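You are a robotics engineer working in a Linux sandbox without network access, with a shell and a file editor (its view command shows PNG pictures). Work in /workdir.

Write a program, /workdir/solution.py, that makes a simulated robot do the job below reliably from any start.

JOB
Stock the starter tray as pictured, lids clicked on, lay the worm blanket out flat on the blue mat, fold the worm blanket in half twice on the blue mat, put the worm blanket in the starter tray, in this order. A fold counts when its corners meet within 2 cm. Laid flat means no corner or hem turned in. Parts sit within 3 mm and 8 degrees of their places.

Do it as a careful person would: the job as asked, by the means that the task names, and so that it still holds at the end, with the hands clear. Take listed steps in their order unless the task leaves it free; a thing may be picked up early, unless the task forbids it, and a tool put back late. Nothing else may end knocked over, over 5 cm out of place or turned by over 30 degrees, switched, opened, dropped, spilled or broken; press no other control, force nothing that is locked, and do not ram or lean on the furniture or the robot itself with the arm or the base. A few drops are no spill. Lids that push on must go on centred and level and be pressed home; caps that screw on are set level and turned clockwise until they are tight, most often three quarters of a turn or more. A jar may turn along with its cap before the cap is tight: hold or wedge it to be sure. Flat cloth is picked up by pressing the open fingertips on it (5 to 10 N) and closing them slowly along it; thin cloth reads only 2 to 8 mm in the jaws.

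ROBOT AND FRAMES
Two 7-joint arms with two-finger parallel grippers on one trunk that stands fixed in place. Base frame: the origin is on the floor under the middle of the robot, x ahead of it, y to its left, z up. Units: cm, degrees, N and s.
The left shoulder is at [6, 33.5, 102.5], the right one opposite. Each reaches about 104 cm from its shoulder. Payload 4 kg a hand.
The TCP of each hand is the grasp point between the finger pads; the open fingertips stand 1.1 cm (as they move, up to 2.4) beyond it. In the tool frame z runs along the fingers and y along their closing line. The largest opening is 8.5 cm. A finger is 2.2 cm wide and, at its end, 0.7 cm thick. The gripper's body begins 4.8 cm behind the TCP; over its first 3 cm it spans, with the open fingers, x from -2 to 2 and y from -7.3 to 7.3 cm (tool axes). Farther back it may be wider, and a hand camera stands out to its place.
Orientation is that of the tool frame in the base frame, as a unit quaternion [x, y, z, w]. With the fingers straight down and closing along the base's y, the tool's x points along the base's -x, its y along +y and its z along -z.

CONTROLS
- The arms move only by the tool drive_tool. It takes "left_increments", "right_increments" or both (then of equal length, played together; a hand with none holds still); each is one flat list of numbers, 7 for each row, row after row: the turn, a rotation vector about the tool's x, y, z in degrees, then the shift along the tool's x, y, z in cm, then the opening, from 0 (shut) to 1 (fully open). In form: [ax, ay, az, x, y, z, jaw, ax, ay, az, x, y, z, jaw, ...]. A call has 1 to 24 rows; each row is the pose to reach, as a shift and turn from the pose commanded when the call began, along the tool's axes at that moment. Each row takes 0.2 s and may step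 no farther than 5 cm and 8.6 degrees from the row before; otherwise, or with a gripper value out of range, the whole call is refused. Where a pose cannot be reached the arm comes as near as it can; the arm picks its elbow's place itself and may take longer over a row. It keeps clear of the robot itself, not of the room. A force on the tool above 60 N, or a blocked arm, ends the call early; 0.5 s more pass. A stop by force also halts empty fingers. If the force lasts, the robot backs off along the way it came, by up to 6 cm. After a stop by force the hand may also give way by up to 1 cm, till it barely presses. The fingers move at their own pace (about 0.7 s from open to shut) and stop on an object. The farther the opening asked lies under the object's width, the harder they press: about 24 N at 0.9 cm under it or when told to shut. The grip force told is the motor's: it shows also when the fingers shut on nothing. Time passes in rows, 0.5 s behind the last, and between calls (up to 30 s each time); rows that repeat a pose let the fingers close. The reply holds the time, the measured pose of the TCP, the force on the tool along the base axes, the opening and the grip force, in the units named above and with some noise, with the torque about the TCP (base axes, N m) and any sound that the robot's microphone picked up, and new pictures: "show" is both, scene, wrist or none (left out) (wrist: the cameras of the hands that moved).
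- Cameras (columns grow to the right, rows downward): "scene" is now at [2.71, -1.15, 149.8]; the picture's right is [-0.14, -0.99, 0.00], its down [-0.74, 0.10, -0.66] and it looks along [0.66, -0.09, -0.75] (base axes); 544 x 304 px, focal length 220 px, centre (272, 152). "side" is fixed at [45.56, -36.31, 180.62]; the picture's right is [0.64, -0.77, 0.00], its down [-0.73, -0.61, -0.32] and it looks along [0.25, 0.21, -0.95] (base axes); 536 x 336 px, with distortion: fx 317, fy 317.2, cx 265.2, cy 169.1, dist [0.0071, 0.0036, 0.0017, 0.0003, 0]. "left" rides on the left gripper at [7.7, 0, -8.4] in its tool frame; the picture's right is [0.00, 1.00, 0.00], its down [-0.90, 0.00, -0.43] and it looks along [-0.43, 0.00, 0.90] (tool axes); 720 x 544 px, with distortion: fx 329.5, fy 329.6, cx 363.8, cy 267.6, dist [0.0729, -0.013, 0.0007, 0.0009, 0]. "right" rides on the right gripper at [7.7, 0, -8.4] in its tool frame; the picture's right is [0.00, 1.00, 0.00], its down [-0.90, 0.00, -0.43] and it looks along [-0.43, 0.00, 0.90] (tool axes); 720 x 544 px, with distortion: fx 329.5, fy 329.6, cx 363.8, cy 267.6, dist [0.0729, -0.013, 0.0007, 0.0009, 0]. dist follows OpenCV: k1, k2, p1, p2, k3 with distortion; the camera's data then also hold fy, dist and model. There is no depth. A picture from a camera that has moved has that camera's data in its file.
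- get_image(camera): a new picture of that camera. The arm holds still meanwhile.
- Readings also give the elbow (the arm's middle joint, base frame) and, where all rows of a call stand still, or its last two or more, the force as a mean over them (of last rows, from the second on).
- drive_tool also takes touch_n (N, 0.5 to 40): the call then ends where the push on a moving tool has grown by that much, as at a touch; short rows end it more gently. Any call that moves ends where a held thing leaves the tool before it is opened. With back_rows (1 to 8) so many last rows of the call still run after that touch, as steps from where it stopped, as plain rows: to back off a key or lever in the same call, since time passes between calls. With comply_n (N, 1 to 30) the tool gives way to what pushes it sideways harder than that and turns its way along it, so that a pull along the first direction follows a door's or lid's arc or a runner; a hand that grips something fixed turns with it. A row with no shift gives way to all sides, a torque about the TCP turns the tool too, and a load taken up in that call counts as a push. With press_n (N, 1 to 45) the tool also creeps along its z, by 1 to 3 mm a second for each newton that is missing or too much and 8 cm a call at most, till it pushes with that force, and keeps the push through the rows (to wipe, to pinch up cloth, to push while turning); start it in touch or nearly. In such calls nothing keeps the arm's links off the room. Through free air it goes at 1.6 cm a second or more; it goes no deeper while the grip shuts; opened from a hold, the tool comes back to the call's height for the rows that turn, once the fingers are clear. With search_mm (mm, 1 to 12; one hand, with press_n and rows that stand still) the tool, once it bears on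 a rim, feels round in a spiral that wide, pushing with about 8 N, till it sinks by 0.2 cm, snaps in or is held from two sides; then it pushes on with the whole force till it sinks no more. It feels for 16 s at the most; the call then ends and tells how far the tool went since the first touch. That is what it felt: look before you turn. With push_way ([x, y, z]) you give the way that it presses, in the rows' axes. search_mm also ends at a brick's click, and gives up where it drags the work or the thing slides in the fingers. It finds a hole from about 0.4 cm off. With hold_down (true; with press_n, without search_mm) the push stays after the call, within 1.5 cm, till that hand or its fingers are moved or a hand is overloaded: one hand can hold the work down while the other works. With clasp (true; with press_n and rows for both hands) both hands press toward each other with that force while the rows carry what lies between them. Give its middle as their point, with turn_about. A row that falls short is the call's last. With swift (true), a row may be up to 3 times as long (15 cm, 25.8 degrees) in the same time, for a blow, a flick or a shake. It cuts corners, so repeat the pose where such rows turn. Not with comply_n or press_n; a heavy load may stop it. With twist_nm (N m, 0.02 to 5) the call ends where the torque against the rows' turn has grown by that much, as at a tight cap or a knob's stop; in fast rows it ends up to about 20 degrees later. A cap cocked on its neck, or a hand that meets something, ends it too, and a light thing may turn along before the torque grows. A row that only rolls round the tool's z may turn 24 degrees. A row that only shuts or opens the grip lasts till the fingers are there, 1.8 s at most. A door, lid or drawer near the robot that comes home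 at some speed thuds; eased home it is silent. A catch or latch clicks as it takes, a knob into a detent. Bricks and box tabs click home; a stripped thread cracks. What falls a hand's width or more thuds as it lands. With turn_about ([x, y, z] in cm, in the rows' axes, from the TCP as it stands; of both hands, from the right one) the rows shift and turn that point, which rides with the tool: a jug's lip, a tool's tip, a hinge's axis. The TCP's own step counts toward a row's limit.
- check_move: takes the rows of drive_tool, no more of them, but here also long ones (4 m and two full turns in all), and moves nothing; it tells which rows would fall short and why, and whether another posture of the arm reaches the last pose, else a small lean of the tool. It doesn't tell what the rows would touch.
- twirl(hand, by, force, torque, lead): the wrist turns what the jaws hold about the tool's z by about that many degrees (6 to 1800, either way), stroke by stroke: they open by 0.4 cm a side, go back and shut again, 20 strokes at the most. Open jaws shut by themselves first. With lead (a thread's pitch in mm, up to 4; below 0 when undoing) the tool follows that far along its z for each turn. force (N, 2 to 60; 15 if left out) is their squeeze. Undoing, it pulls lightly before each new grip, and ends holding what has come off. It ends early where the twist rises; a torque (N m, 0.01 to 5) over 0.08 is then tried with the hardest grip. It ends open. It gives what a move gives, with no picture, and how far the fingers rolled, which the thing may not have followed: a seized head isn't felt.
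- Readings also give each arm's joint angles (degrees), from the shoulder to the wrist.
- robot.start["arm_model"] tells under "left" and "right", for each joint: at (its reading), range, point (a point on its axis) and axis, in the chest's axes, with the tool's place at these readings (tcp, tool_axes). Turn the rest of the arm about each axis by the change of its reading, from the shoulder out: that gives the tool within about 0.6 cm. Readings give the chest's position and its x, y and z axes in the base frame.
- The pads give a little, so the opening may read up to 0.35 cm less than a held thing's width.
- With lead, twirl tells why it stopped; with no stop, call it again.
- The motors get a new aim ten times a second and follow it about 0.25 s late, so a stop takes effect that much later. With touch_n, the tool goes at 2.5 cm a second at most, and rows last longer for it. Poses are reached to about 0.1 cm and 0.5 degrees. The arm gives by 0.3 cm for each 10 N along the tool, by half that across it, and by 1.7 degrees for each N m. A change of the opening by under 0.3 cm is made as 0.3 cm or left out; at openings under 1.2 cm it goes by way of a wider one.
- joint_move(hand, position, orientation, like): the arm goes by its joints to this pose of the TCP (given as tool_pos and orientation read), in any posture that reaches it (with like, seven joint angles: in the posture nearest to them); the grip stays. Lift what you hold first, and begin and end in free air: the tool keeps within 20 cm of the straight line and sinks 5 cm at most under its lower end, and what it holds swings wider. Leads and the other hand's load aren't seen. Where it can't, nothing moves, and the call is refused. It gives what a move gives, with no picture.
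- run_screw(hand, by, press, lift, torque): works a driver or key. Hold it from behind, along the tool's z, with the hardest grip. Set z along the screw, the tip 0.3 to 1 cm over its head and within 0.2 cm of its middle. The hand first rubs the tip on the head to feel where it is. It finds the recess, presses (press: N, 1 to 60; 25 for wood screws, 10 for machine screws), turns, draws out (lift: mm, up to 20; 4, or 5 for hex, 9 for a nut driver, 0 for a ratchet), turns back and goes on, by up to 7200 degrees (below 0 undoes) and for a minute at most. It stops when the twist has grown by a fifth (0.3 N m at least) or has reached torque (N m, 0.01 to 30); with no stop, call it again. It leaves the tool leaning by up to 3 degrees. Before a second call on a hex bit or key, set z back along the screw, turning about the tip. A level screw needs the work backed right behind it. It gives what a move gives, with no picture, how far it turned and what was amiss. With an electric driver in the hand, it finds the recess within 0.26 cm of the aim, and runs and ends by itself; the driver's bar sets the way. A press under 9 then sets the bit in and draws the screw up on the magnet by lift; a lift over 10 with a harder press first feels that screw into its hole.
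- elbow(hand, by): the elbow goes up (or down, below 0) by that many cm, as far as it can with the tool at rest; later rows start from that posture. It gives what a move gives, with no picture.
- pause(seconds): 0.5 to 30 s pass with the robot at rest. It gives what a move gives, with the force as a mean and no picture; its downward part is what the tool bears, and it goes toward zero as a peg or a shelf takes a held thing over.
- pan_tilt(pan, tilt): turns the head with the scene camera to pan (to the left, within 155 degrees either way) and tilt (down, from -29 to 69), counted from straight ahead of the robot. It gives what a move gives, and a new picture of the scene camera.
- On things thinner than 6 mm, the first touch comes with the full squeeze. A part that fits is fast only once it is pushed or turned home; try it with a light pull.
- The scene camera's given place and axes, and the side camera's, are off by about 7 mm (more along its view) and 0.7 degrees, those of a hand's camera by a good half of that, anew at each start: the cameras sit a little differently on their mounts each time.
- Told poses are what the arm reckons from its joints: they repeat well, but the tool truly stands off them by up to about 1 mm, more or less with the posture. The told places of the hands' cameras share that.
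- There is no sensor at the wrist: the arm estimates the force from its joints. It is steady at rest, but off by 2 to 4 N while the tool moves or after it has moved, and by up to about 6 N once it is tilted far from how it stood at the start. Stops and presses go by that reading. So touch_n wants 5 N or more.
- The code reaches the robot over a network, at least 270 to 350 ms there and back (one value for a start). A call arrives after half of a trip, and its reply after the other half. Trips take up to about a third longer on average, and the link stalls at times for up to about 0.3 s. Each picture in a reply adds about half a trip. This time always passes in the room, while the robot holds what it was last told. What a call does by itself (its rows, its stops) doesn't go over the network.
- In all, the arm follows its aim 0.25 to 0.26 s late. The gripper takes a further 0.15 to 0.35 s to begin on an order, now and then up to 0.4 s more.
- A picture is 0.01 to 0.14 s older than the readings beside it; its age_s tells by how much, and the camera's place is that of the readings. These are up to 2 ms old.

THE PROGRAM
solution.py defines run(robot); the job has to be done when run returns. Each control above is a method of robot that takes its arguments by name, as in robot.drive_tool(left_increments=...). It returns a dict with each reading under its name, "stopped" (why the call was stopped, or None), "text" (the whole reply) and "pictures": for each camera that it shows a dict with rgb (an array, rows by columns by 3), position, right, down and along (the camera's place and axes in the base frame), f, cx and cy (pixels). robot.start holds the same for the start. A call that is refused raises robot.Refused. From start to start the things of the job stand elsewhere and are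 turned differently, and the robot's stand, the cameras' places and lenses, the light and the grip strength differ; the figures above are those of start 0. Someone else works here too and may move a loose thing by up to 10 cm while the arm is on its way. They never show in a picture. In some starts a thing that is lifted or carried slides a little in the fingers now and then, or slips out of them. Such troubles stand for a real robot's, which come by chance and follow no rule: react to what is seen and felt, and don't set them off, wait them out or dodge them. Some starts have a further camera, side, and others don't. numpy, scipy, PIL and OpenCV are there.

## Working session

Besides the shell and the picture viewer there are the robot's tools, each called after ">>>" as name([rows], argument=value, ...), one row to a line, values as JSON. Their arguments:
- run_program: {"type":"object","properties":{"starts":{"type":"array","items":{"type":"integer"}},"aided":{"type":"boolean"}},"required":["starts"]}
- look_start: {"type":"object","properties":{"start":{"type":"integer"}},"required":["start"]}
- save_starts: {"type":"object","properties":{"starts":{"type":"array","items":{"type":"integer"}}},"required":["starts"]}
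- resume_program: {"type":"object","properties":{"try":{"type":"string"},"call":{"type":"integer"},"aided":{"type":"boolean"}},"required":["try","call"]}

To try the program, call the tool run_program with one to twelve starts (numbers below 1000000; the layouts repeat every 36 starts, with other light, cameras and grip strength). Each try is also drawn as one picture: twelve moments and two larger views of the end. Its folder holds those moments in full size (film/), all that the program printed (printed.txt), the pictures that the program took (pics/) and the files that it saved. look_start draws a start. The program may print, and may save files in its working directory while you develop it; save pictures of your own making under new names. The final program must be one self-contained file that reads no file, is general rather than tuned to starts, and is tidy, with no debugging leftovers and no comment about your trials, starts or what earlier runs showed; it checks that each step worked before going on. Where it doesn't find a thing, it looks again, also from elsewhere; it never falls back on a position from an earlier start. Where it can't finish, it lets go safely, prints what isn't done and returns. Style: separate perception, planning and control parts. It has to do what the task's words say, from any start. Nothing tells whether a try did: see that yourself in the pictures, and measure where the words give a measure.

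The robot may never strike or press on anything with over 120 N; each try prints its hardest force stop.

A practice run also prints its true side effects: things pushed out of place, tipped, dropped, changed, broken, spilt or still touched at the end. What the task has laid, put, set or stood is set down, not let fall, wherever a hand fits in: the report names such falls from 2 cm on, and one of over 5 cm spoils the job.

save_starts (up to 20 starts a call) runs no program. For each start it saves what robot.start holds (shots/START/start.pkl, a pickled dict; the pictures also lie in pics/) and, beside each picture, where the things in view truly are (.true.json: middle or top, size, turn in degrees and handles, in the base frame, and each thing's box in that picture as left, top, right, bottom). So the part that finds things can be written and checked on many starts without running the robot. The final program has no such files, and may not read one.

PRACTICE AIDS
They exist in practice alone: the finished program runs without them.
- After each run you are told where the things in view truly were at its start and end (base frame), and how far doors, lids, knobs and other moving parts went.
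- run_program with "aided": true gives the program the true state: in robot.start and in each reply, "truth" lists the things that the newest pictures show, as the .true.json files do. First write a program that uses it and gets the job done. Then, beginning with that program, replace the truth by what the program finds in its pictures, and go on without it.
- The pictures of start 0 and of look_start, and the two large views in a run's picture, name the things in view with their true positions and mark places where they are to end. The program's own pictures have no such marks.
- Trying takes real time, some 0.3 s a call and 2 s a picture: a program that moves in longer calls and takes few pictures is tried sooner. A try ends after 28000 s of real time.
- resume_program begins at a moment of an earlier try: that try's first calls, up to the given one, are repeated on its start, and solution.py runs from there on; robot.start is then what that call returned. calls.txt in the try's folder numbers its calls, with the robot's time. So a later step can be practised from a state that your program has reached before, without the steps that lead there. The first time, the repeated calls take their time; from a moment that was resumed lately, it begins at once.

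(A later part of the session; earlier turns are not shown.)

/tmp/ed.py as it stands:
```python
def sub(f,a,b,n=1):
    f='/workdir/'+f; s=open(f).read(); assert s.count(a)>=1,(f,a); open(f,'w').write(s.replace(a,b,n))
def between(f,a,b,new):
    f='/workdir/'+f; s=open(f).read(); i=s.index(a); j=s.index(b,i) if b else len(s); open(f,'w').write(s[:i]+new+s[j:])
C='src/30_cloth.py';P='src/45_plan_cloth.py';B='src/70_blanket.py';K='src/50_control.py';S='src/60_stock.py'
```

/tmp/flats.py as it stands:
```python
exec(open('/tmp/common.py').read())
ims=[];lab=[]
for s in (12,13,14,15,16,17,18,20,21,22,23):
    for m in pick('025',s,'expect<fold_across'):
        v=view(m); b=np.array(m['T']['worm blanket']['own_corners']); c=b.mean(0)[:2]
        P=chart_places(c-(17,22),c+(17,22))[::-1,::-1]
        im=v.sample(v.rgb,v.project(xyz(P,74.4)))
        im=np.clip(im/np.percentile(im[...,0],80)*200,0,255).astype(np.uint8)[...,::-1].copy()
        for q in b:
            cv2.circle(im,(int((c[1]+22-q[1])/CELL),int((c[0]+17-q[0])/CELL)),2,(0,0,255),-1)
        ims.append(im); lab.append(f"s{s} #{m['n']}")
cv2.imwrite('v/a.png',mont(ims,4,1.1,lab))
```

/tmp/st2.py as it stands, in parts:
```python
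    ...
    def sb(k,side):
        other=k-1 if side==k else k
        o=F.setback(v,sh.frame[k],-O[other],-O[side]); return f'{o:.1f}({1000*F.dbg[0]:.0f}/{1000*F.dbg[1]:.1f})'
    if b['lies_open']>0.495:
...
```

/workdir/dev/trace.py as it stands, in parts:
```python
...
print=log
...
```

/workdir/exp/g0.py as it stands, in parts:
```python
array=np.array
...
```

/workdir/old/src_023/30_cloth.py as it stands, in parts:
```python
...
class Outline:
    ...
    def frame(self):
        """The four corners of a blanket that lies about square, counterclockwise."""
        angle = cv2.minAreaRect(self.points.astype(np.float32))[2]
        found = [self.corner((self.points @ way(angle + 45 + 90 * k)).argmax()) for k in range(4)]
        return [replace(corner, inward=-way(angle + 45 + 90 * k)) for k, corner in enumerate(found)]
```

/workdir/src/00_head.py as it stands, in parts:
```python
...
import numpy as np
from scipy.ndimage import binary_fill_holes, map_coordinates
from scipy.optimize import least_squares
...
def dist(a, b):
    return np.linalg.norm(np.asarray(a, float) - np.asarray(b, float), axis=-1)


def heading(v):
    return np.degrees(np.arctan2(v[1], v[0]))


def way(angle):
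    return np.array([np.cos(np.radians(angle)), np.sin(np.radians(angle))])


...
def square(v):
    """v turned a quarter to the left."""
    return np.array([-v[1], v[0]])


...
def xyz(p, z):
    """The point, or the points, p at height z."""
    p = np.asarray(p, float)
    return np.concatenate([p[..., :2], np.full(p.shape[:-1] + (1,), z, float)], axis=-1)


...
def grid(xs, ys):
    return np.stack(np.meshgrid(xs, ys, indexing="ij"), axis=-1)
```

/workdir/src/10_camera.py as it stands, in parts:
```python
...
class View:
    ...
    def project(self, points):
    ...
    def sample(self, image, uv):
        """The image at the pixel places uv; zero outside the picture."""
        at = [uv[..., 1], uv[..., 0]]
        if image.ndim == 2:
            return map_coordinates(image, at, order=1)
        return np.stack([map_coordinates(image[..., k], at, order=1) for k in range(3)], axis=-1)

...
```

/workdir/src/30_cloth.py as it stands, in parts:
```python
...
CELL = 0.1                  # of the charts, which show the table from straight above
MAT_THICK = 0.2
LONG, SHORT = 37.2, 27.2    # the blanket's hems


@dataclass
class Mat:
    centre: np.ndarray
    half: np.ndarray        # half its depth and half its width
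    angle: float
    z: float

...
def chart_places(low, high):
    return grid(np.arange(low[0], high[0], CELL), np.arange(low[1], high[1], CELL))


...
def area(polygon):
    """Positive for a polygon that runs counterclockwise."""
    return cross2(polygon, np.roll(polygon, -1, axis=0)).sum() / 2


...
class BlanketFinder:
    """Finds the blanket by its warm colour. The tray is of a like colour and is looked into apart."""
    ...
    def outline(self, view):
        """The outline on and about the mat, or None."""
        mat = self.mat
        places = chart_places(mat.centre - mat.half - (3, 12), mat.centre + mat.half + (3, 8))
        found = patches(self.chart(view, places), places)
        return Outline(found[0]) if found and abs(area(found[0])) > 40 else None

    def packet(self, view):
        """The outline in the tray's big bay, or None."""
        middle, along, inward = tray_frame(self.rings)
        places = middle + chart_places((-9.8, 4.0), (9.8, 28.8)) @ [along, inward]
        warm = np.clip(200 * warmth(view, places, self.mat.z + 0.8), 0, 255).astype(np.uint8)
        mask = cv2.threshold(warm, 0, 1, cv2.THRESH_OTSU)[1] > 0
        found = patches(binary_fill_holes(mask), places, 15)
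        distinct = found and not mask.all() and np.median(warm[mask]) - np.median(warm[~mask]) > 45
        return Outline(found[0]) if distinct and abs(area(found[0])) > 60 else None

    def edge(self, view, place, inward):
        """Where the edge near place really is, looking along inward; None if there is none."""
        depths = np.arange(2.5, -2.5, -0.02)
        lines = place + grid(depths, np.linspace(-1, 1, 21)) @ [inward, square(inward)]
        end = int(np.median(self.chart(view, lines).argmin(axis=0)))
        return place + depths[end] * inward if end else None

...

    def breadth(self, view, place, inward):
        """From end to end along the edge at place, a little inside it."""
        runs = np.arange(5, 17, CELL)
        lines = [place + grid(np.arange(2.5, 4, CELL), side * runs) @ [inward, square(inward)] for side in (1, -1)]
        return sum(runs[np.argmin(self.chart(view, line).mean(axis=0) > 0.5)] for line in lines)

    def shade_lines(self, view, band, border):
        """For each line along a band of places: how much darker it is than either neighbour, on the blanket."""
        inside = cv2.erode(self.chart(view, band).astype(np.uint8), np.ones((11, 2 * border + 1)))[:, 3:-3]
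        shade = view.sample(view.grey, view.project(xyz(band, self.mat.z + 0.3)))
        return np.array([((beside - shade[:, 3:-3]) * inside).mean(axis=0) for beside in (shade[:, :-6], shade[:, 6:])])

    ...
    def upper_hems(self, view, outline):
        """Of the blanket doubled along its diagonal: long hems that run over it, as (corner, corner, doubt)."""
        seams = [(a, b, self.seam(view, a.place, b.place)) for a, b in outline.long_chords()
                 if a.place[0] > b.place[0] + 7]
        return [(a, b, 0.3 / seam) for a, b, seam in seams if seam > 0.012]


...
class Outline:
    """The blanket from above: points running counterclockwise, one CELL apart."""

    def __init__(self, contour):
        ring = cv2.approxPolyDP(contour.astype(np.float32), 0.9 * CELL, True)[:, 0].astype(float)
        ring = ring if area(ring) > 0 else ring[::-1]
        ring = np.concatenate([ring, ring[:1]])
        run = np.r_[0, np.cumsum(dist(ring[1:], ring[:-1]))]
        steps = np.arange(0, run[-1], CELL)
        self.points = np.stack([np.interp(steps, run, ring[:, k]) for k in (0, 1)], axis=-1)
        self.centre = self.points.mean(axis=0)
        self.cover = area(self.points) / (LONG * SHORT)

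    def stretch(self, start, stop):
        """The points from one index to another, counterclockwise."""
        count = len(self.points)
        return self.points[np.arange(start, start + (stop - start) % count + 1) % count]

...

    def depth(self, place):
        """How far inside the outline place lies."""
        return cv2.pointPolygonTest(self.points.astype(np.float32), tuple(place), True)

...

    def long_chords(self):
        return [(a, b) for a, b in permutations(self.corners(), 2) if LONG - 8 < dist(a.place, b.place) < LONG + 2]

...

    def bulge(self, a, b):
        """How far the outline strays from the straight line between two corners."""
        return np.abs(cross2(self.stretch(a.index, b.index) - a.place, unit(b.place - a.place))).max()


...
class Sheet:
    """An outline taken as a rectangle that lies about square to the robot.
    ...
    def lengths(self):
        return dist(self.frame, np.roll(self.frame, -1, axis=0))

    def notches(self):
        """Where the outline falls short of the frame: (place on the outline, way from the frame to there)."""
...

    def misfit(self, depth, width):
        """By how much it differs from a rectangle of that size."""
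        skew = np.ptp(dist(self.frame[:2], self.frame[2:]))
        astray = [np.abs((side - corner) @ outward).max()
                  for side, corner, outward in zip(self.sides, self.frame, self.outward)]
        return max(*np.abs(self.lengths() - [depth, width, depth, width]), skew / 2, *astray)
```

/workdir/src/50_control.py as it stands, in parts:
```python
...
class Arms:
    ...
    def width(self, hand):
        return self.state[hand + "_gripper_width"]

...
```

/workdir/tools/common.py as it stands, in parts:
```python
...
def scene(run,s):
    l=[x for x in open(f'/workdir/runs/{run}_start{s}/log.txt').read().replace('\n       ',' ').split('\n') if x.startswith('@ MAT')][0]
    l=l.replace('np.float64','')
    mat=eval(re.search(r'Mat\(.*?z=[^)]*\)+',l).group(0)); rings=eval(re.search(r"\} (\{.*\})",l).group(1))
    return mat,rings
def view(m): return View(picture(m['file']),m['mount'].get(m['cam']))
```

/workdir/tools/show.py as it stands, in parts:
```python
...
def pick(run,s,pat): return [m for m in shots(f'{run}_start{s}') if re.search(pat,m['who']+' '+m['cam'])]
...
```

View /workdir/v/a.png

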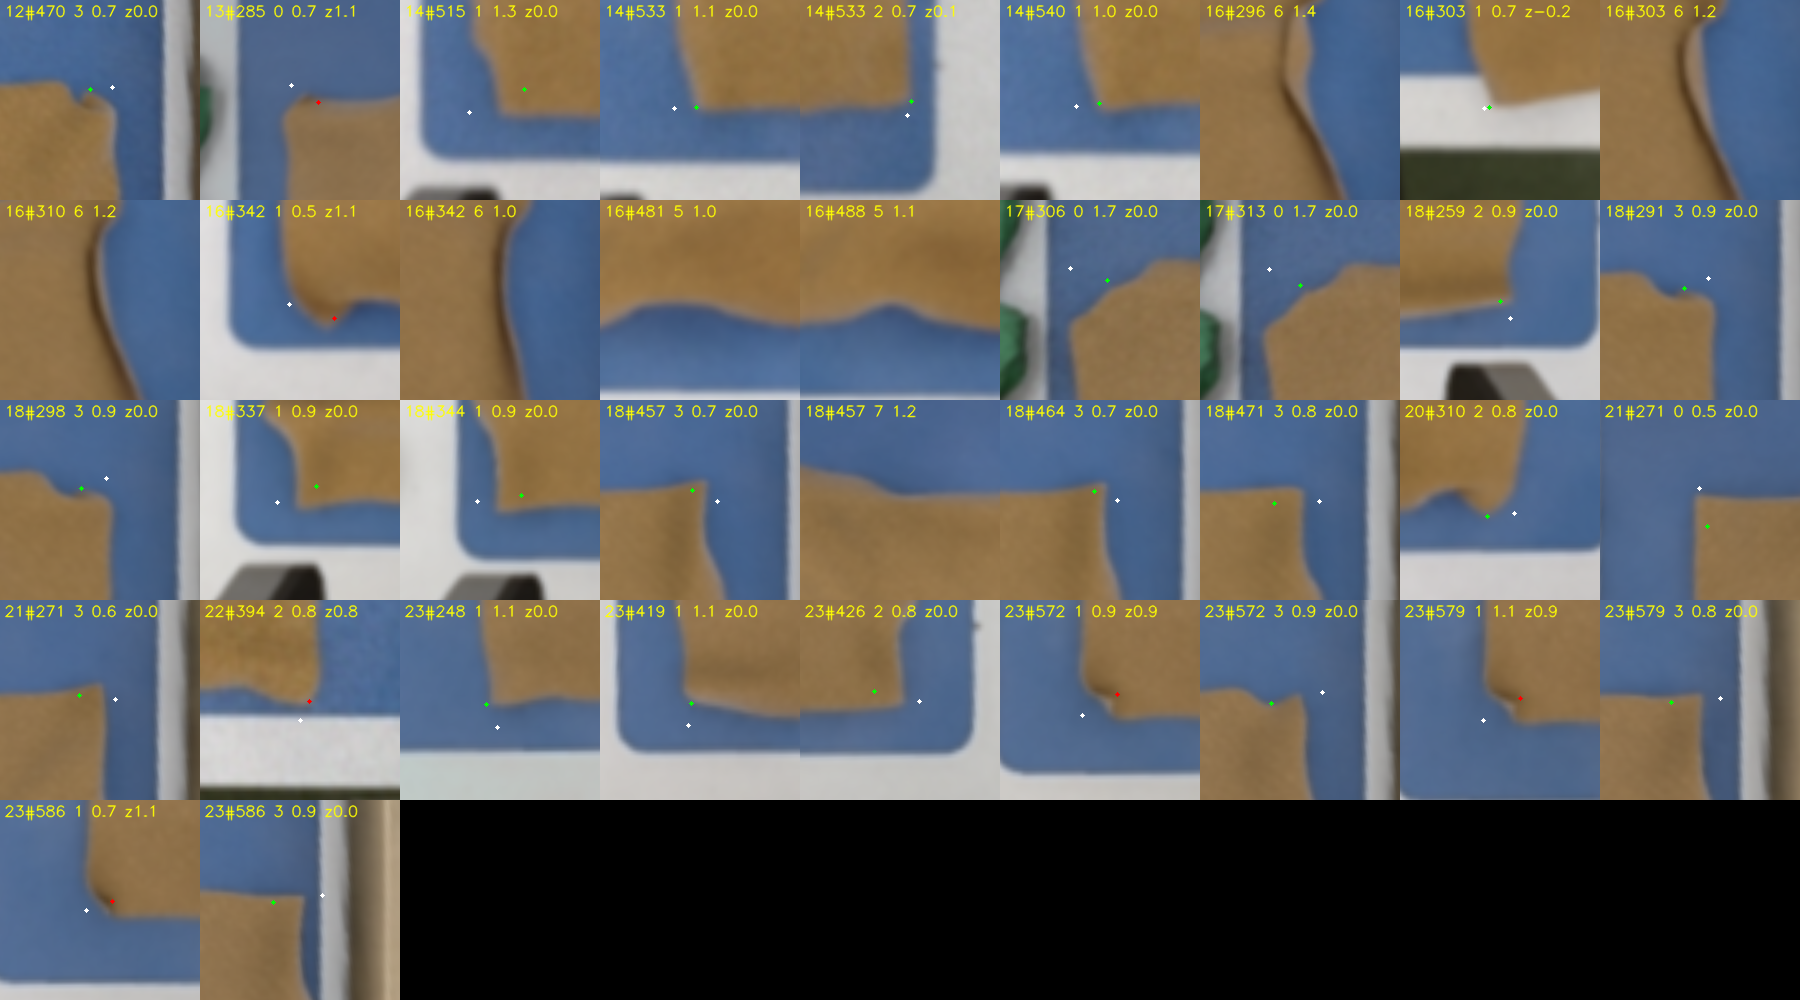

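```bash
cd /workdir; cat > /tmp/e4.py <<'E'
exec(open('/tmp/ed.py').read())
sub('src/00_head.py','import binary_fill_holes, map_coordinates','import binary_fill_holes, distance_transform_edt, map_coordinates, median_filter')
# ---------------- perception
sub(C,'''LONG, SHORT = 37.2, 27.2    # the blanket's hems
''','''LONG, SHORT = 37.2, 27.2    # the blanket's hems
FLAT, HALVED, QUARTERED = (SHORT, LONG), (27.3, 18.5), (13.7, 18.5)     # its depth and width, step by step
''')
sub(C,"return Outline(found[0]) if found and abs(area(found[0])) > 40 else None","return Outline(found[0], view, mat.z + 0.3) if found and abs(area(found[0])) > 40 else None")
sub(C,"return Outline(found[0]) if distinct and abs(area(found[0])) > 60 else None","return Outline(found[0], view, self.mat.z + 0.8) if distinct and abs(area(found[0])) > 60 else None")
sub(C,'''    def breadth(self''','''    def corner(self, view, place, inward, sideways):
        """Where the two edges near place really meet, looking along inward and sideways; None if they don't."""
        first, second = self.edge(view, place + 2.2 * sideways, inward), self.edge(view, place + 2 * inward, sideways)
        if first is None or second is None:
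            return None
        return place + (first - place) @ inward * inward + (second - place) @ sideways * sideways

    def breadth(self''')
between(C,'    def shade_lines(self','@dataclass\nclass Corner','\n')
s=open('/workdir/'+C).read().replace('\n\n\n\n@dataclass\nclass Corner','\n\n\n@dataclass\nclass Corner'); open('/workdir/'+C,'w').write(s)
sub(C,'''    """The blanket from above: points running counterclockwise, one CELL apart."""

    def __init__(self, contour):
''','''    """The blanket from above, as a view shows it at height z: points running counterclockwise, one CELL apart."""

    def __init__(self, contour, view, z):
        self.view, self.z = view, z
''')
sub(C,'''        self.cover = area(self.points) / (LONG * SHORT)
''','''        self.cover = area(self.points) / (LONG * SHORT)
        self._origin = self.points.min(axis=0) - 1
        cells = np.round((self.points - self._origin) / CELL).astype(np.int32)
        filled = cv2.fillPoly(np.zeros(cells.max(axis=0) + 10, np.uint8), [cells[:, ::-1].copy()], 1)
        self._depths = CELL * (distance_transform_edt(filled) - distance_transform_edt(1 - filled) - 0.5)
''')
between(C,'    def depth(self, place):','    def long_chords','''    def depth(self, places):
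        """How far inside the outline the places lie."""
        cells = ((places - self._origin) / CELL).reshape(-1, 2)
        return map_coordinates(self._depths, cells.T, order=1, mode="nearest").reshape(np.shape(places)[:-1])

    def inside(self):
        """Places well inside the outline."""
        places = chart_places(self.points.min(axis=0), self.points.max(axis=0))[::15, ::15].reshape(-1, 2)
        return places[self.depth(places) > 1.5]

    def shade(self, places):
        return self.view.sample(self.view.grey, self.view.project(xyz(places, self.z)))

    def shade_lines(self, band, border):
        """For each line along a band of places: how much darker it is than either neighbour, on the blanket."""
        shade, inside = self.shade(band), self.depth(band[:, 3:-3]) > border
        return np.array([((beside - shade[:, 3:-3]) * inside).mean(axis=0) for beside in (shade[:, :-6], shade[:, 6:])])

    def shadowed(self, place):
        """Whether something that is turned over casts a shadow on the blanket near place."""
        places = chart_places(place - 1.8, place + 1.8)
        shade = self.shade(places)[self.depth(places) > 0.2]
        return np.percentile(shade, 1) < np.median(shade) - 0.2

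    def setback(self, corner, along, inward):
        """How far inside a corner the upper layer's hem passes, by the shadow that it casts along a side."""
        depths = np.arange(-1, 4.5, 0.08)
        band = grid(np.arange(1, 9, CELL), depths)
        lines = np.array([self.shade_lines(corner + band @ [along + slope * inward, inward], 0.22)
                          for slope in np.arange(-0.16, 0.17, 0.02)])
        lines -= median_filter(lines, (1, 1, 21))
        darkness, grain = lines.min(axis=1).max(axis=0), np.median(np.abs(lines[..., len(depths) // 2:].mean(axis=1)))
        self.dbg=(darkness.max(),grain)
        return max(depths[3 + darkness.argmax()] + 0.25, 0) if darkness.max() > 0.007 + 3 * grain else 0.0

    def seam(self, peak, toward):
        """How sharp a line runs over the blanket, some way from a corner and about toward another."""
        band = grid(np.arange(9, 18, CELL), np.arange(-2.2, 2.2, 0.08))
        return max(np.abs(self.shade_lines(peak + band @ [along, square(along)], 0.65).mean(axis=0)).max()
                   for along in way(heading(toward - peak) + np.arange(-20, 20.1, 1.0)).T)

''')
sub(C,'''    def bulge(self, a, b):''','''    def upper_hems(self):
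        """Of the blanket doubled along its diagonal: long hems that run over it, in the same form."""
        seams = [(a, b, self.seam(a.place, b.place)) for a, b in self.long_chords() if a.place[0] > b.place[0] + 7]
        return [(a, b, 0.3 / seam) for a, b, seam in seams if seam > 0.012]

    def bulge(self, a, b):''')
between(C,'    def misfit(self, depth, width):',None,'''    def slack(self, size):
        """By how much the frame differs from a rectangle of that depth and width."""
        return max(*np.abs(self.lengths() - np.tile(size, 2)), np.ptp(dist(self.frame[:2], self.frame[2:])) / 2)

    def misfit(self, size):
        """By how much the outline does."""
        return max(self.slack(size), *(np.abs((side - corner) @ outward).max()
                                       for side, corner, outward in zip(self.sides, self.frame, self.outward)))
''')
E
python /tmp/e4.py; sed -e 's/F.setback(v,/sh.outline.setback(/; s/F.dbg/sh.outline.dbg/g' /tmp/seamtest.py > /tmp/st2.py; python /tmp/st2.py | grep -v '^2[789]#4 '| cut -c1-11,38-
cat > /tmp/sh.py <<'E'
import sys
exec(open('/workdir/tools/flats.py').read().split("if __name__")[0])
R=[]
for s in range(12,24):
    mat,rings=scene('025',s); F=BlanketFinder(mat,rings)
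    for m in pick('025',s,'survey.*lay_flat'):
        b=m['T'].get('worm blanket')
        if not b or b['lies_open']<0.95: continue
        o=F.outline(view(m)); sh=Sheet(o); c=np.array(b['own_corners']); c=c[dist(c[:,None,:2],sh.frame).argmin(0)]
        for k,(p,g) in enumerate(sh.notches()):
            if np.linalg.norm(g)>0.65 and (k<4 or min(dist(p,sh.frame))>4):
                P=chart_places(p-1.8,p+1.8); x=o.shade(P)[o.depth(P)>0.2]; R.append((round(np.percentile(x,1)-np.median(x),2),f"{s}#{m['n']} k{k}"+(f" z{c[k,2]-74.3:.1f}" if k<4 else '')))
print(*[f'{a:.2f} {b};' for a,b in sorted(R)])
E
python /tmp/sh.py
```

```text
25/12#254  FAR true [-0.8  0.6] 0.0(8/1.4) 0.4(69/2.2) NEAR true [-0.2  0.1] 0.0(5/1.8) 0.0(7/2.1)
25/12#283  setback far [1.5 0.  0.1 0.9] left [-0.4 -0.   0.3  0.2] FL 0.6(21/1.3) 0.0(26/1.4) FR 0.0(9/2.2) 0.0(7/1.8)
25/12#487  FAR true [ 2.2 -2.4] 2.9(37/3.5) 0.0(9/2.2) NEAR true [-0.4  1.4] 0.4(27/2.1) 0.0(8/1.9)
25/13#309  FAR true [ 1.5 -0.4] 2.2(29/1.1) 0.0(4/1.3) NEAR true [-0.1  1.5] 0.0(9/1.3) 1.1(13/0.8)
25/14#557  FAR true [ 0.9 -1.7] 0.9(28/1.5) 0.0(6/1.7) NEAR true [-0.   0.9] 0.0(6/1.5) 1.0(24/2.0)
25/15#302  FAR true [ 0.9 -1.6] 0.8(24/1.6) 0.0(5/1.7) NEAR true [-0.8  1.6] 0.0(6/1.6) 1.3(17/1.2)
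25/15#531  FAR true [ 2.1 -1.7] 1.6(23/1.2) 0.0(6/1.2) NEAR true [-0.9  1.8] 0.0(6/1.8) 2.0(17/1.3)
25/16#359  FAR true [-0.4 -0.3] 0.0(5/1.2) 0.0(5/1.0) NEAR true [0.9 0.6] 0.0(6/1.2) 0.0(4/0.7)
25/16#505  FAR true [2.5 0.6] 2.5(18/2.3) 0.0(6/1.2) NEAR true [ 2.4 -0.4] 2.8(16/2.7) 0.0(4/0.6)
25/17#585  FAR true [1.2 3.3] 1.7(33/2.2) 2.0(28/3.0) NEAR true [ 2.1 -1.7] 0.0(18/4.5) 0.0(6/1.7)
25/18#361  FAR true [ 0.3 -0.9] 0.0(5/1.1) 0.0(4/1.6) NEAR true [0.2 1.1] 0.0(6/1.2) 0.7(25/1.0)
25/18#488  FAR true [-0.2 -2.9] 2.4(39/1.6) 0.0(13/2.5) NEAR true [-0.1  2.6] 0.0(21/1.1) 0.0(11/1.4)
25/20#327  FAR true [-0.7  2.4] 0.0(5/1.0) 2.2(32/1.8) NEAR true [ 3.  -1.8] 2.7(23/2.1) 0.0(4/1.0)
25/21#288  FAR true [1.4 0.8] 1.3(36/1.4) 0.9(25/1.0) NEAR true [ 2.5 -0.9] 2.4(36/2.1) 0.0(4/1.3)
25/22#418  FAR true [ 1.8 -0.2] 2.4(23/2.7) 0.0(8/1.9) NEAR true [1.4 0.1] 2.8(17/2.9) 0.0(8/2.0)
25/22#446  setback far [0.8 0.5 0.4 2.7] left [ 3.   0.7 -0.2  1.4] FL 2.7(21/3.5) 0.5(16/2.3) FR 0.6(16/2.7) 1.1(29/2.0)
25/23#272  FAR true [-0.4  0.1] 0.0(6/1.5) 0.0(5/1.5) NEAR true [-0.1 -0.3] 0.0(5/1.2) 0.0(5/1.3)
25/23#300  setback far [ 2.1  2.  -0.2  1. ] left [ 0.8 -0.1  1.6  1.1] FL 1.2(30/1.2) 1.1(25/1.9) FR 1.2(44/1.6) 0.0(6/1.0)
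25/23#443  FAR true [ 3.3 -0.1] 2.8(27/2.8) 0.0(5/1.3) NEAR true [ 0.5 -0. ] 2.2(24/2.7) 0.0(4/0.9)
26#4       FAR true [-0.4  0.1] 0.0(5/1.6) 0.0(6/1.3) NEAR true [-0.1 -0.3] 0.0(4/1.5) 0.0(3/1.2)
26#12      FAR true [-0.2  1. ] 0.0(8/1.3) 0.8(31/1.3) NEAR true [ 1.9 -1.2] 1.6(19/1.3) 0.0(4/1.0)
26#22      FAR true [-0.4  0.8] 0.0(5/1.5) 0.5(32/1.4) NEAR true [ 0.4 -0.9] 0.0(4/1.3) 0.0(4/0.9)
26#32      FAR true [-0.3  0.6] 0.0(8/1.4) 0.0(11/1.3) NEAR true [-0.7  0.5] 0.0(5/1.4) 0.0(5/1.3)
26#42      FAR true [-0.3  0.5] 0.0(6/1.4) 0.2(14/1.1) NEAR true [-0.1 -0.1] 0.0(7/1.1) 0.0(4/1.2)
26#44      FAR true [-0.3  0.5] 0.0(6/1.3) 0.4(15/1.1) NEAR true [-0.1 -0.1] 0.0(4/1.2) 0.0(4/1.0)
27#29      setback far [0.9 0.3 0.1 0.3] left [ 0.2  0.1 -0.1 -0.1] FL 0.0(5/1.1) 0.0(10/1.4) FR 0.0(4/1.2) 0.0(5/1.0)
27#31      setback far [0.9 0.3 0.1 0.3] left [ 0.2  0.2 -0.  -0. ] FL 0.0(5/1.2) 0.0(7/1.6) FR 0.0(5/1.3) 0.0(7/1.0)
27#41      setback far [0.6 0.6 0.8 1.5] left [ 0.2  0.  -0.2 -0. ] FL 0.8(45/1.2) 0.0(6/1.7) FR 1.1(35/1.4) 0.0(6/1.4)
27#51      setback far [ 0.2 -0.1 -0.2  0. ] left [ 0.2 -0.  -0.   0.1] FL 0.0(6/1.1) 0.0(11/1.4) FR 0.0(7/1.5) 0.0(7/1.3)
27#61      setback far [ 1.1  0.  -0.3  0.3] left [-0.1 -0.1  0.1  0.4] FL 0.4(34/1.2) 0.6(14/1.4) FR 0.7(29/1.4) 0.0(5/1.1)
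27#72      setback far [ 1.1  0.2 -0.2  1.4] left [ 0.1 -0.1 -0.  -0.1] FL 1.4(29/1.1) 0.0(5/1.2) FR 0.1(33/1.0) 0.0(7/1.3)
28#31      setback far [ 1.5  0.2 -0.1  0.1] left [-0.  -0.1  0.2  0.5] FL 0.0(5/1.1) 0.6(13/1.3) FR 0.0(5/1.3) 0.0(5/1.2)
29#29      setback far [ 0.8  0.2 -0.1  0.1] left [ 0.4  0.3 -0.  -0.1] FL 0.0(6/1.0) 0.0(4/1.3) FR 0.0(5/1.2) 0.0(5/1.1)
29#45      setback far [ 1.2 -0.  -0.1 -0.1] left [ 0.1  0.3 -0.   1.8] FL 0.0(14/1.3) 0.0(10/1.5) FR 0.5(40/1.4) 0.0(6/1.3)
29#61      setback far [ 1.1  0.1 -0.   0.1] left [-0.1 -0.2 -0.1  1. ] FL 0.0(8/1.2) 0.9(18/1.4) FR 0.4(26/1.1) 0.0(8/1.5)
29#77      setback far [ 0.6  0.1 -0.2 -0. ] left [ 0.1 -0.1  0.1  1.3] FL 0.4(13/1.3) 1.5(20/1.4) FR 0.5(31/1.3) 0.0(3/1.0)
-0.67 16#310 k6; -0.63 16#289 k6; -0.61 17#261 k1 z1.7; -0.60 16#303 k6; -0.59 16#296 k6; -0.59 16#342 k6; -0.33 23#586 k1 z1.1; -0.29 23#572 k1 z0.9; -0.28 23#579 k1 z0.9; -0.15 14#310 k3 z0.4; -0.13 12#470 k3 z0.0; -0.12 21#264 k1 z1.3; -0.11 16#488 k5; -0.11 20#310 k2 z0.0; -0.10 22#387 k2 z0.8; -0.09 22#394 k2 z0.8; -0.08 17#261 k0 z0.0; -0.08 23#426 k2 z0.0; -0.07 14#533 k1 z0.0; -0.07 15#500 k2 z0.8; -0.07 18#245 k2 z0.0; -0.06 16#303 k1 z-0.2; -0.06 18#252 k2 z0.0; -0.06 18#259 k2 z0.0; -0.06 18#450 k3 z0.0; -0.06 18#457 k3 z0.0; -0.06 23#248 k1 z0.0; -0.06 23#419 k1 z0.0; -0.06 23#579 k3 z0.0; -0.06 23#586 k3 z0.0; -0.05 13#285 k0 z1.1; -0.05 14#533 k2 z0.1; -0.05 14#540 k1 z0.0; -0.05 15#278 k0 z0.4; -0.05 16#481 k5; -0.05 18#337 k1 z0.0; -0.05 18#344 k1 z0.0; -0.05 18#450 k2 z0.3; -0.05 18#464 k3 z0.0; -0.05 18#471 k3 z0.0; -0.04 14#310 k1 z0.0; -0.04 15#507 k2 z0.7; -0.04 17#306 k0 z0.0; -0.04 17#313 k0 z0.0; -0.04 18#277 k1 z0.0; -0.04 18#323 k1 z0.0; -0.04 18#330 k1 z0.0; -0.04 18#457 k7; -0.04 21#264 k2 z0.0; -0.03 14#310 k5; -0.03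 14#515 k1 z0.0; -0.03 15#278 k4; -0.03 18#284 k1 z0.0; -0.03 18#291 k3 z0.0; -0.03 18#298 k3 z0.0; -0.03 18#323 k0 z0.4; -0.03 23#572 k3 z0.0;
```

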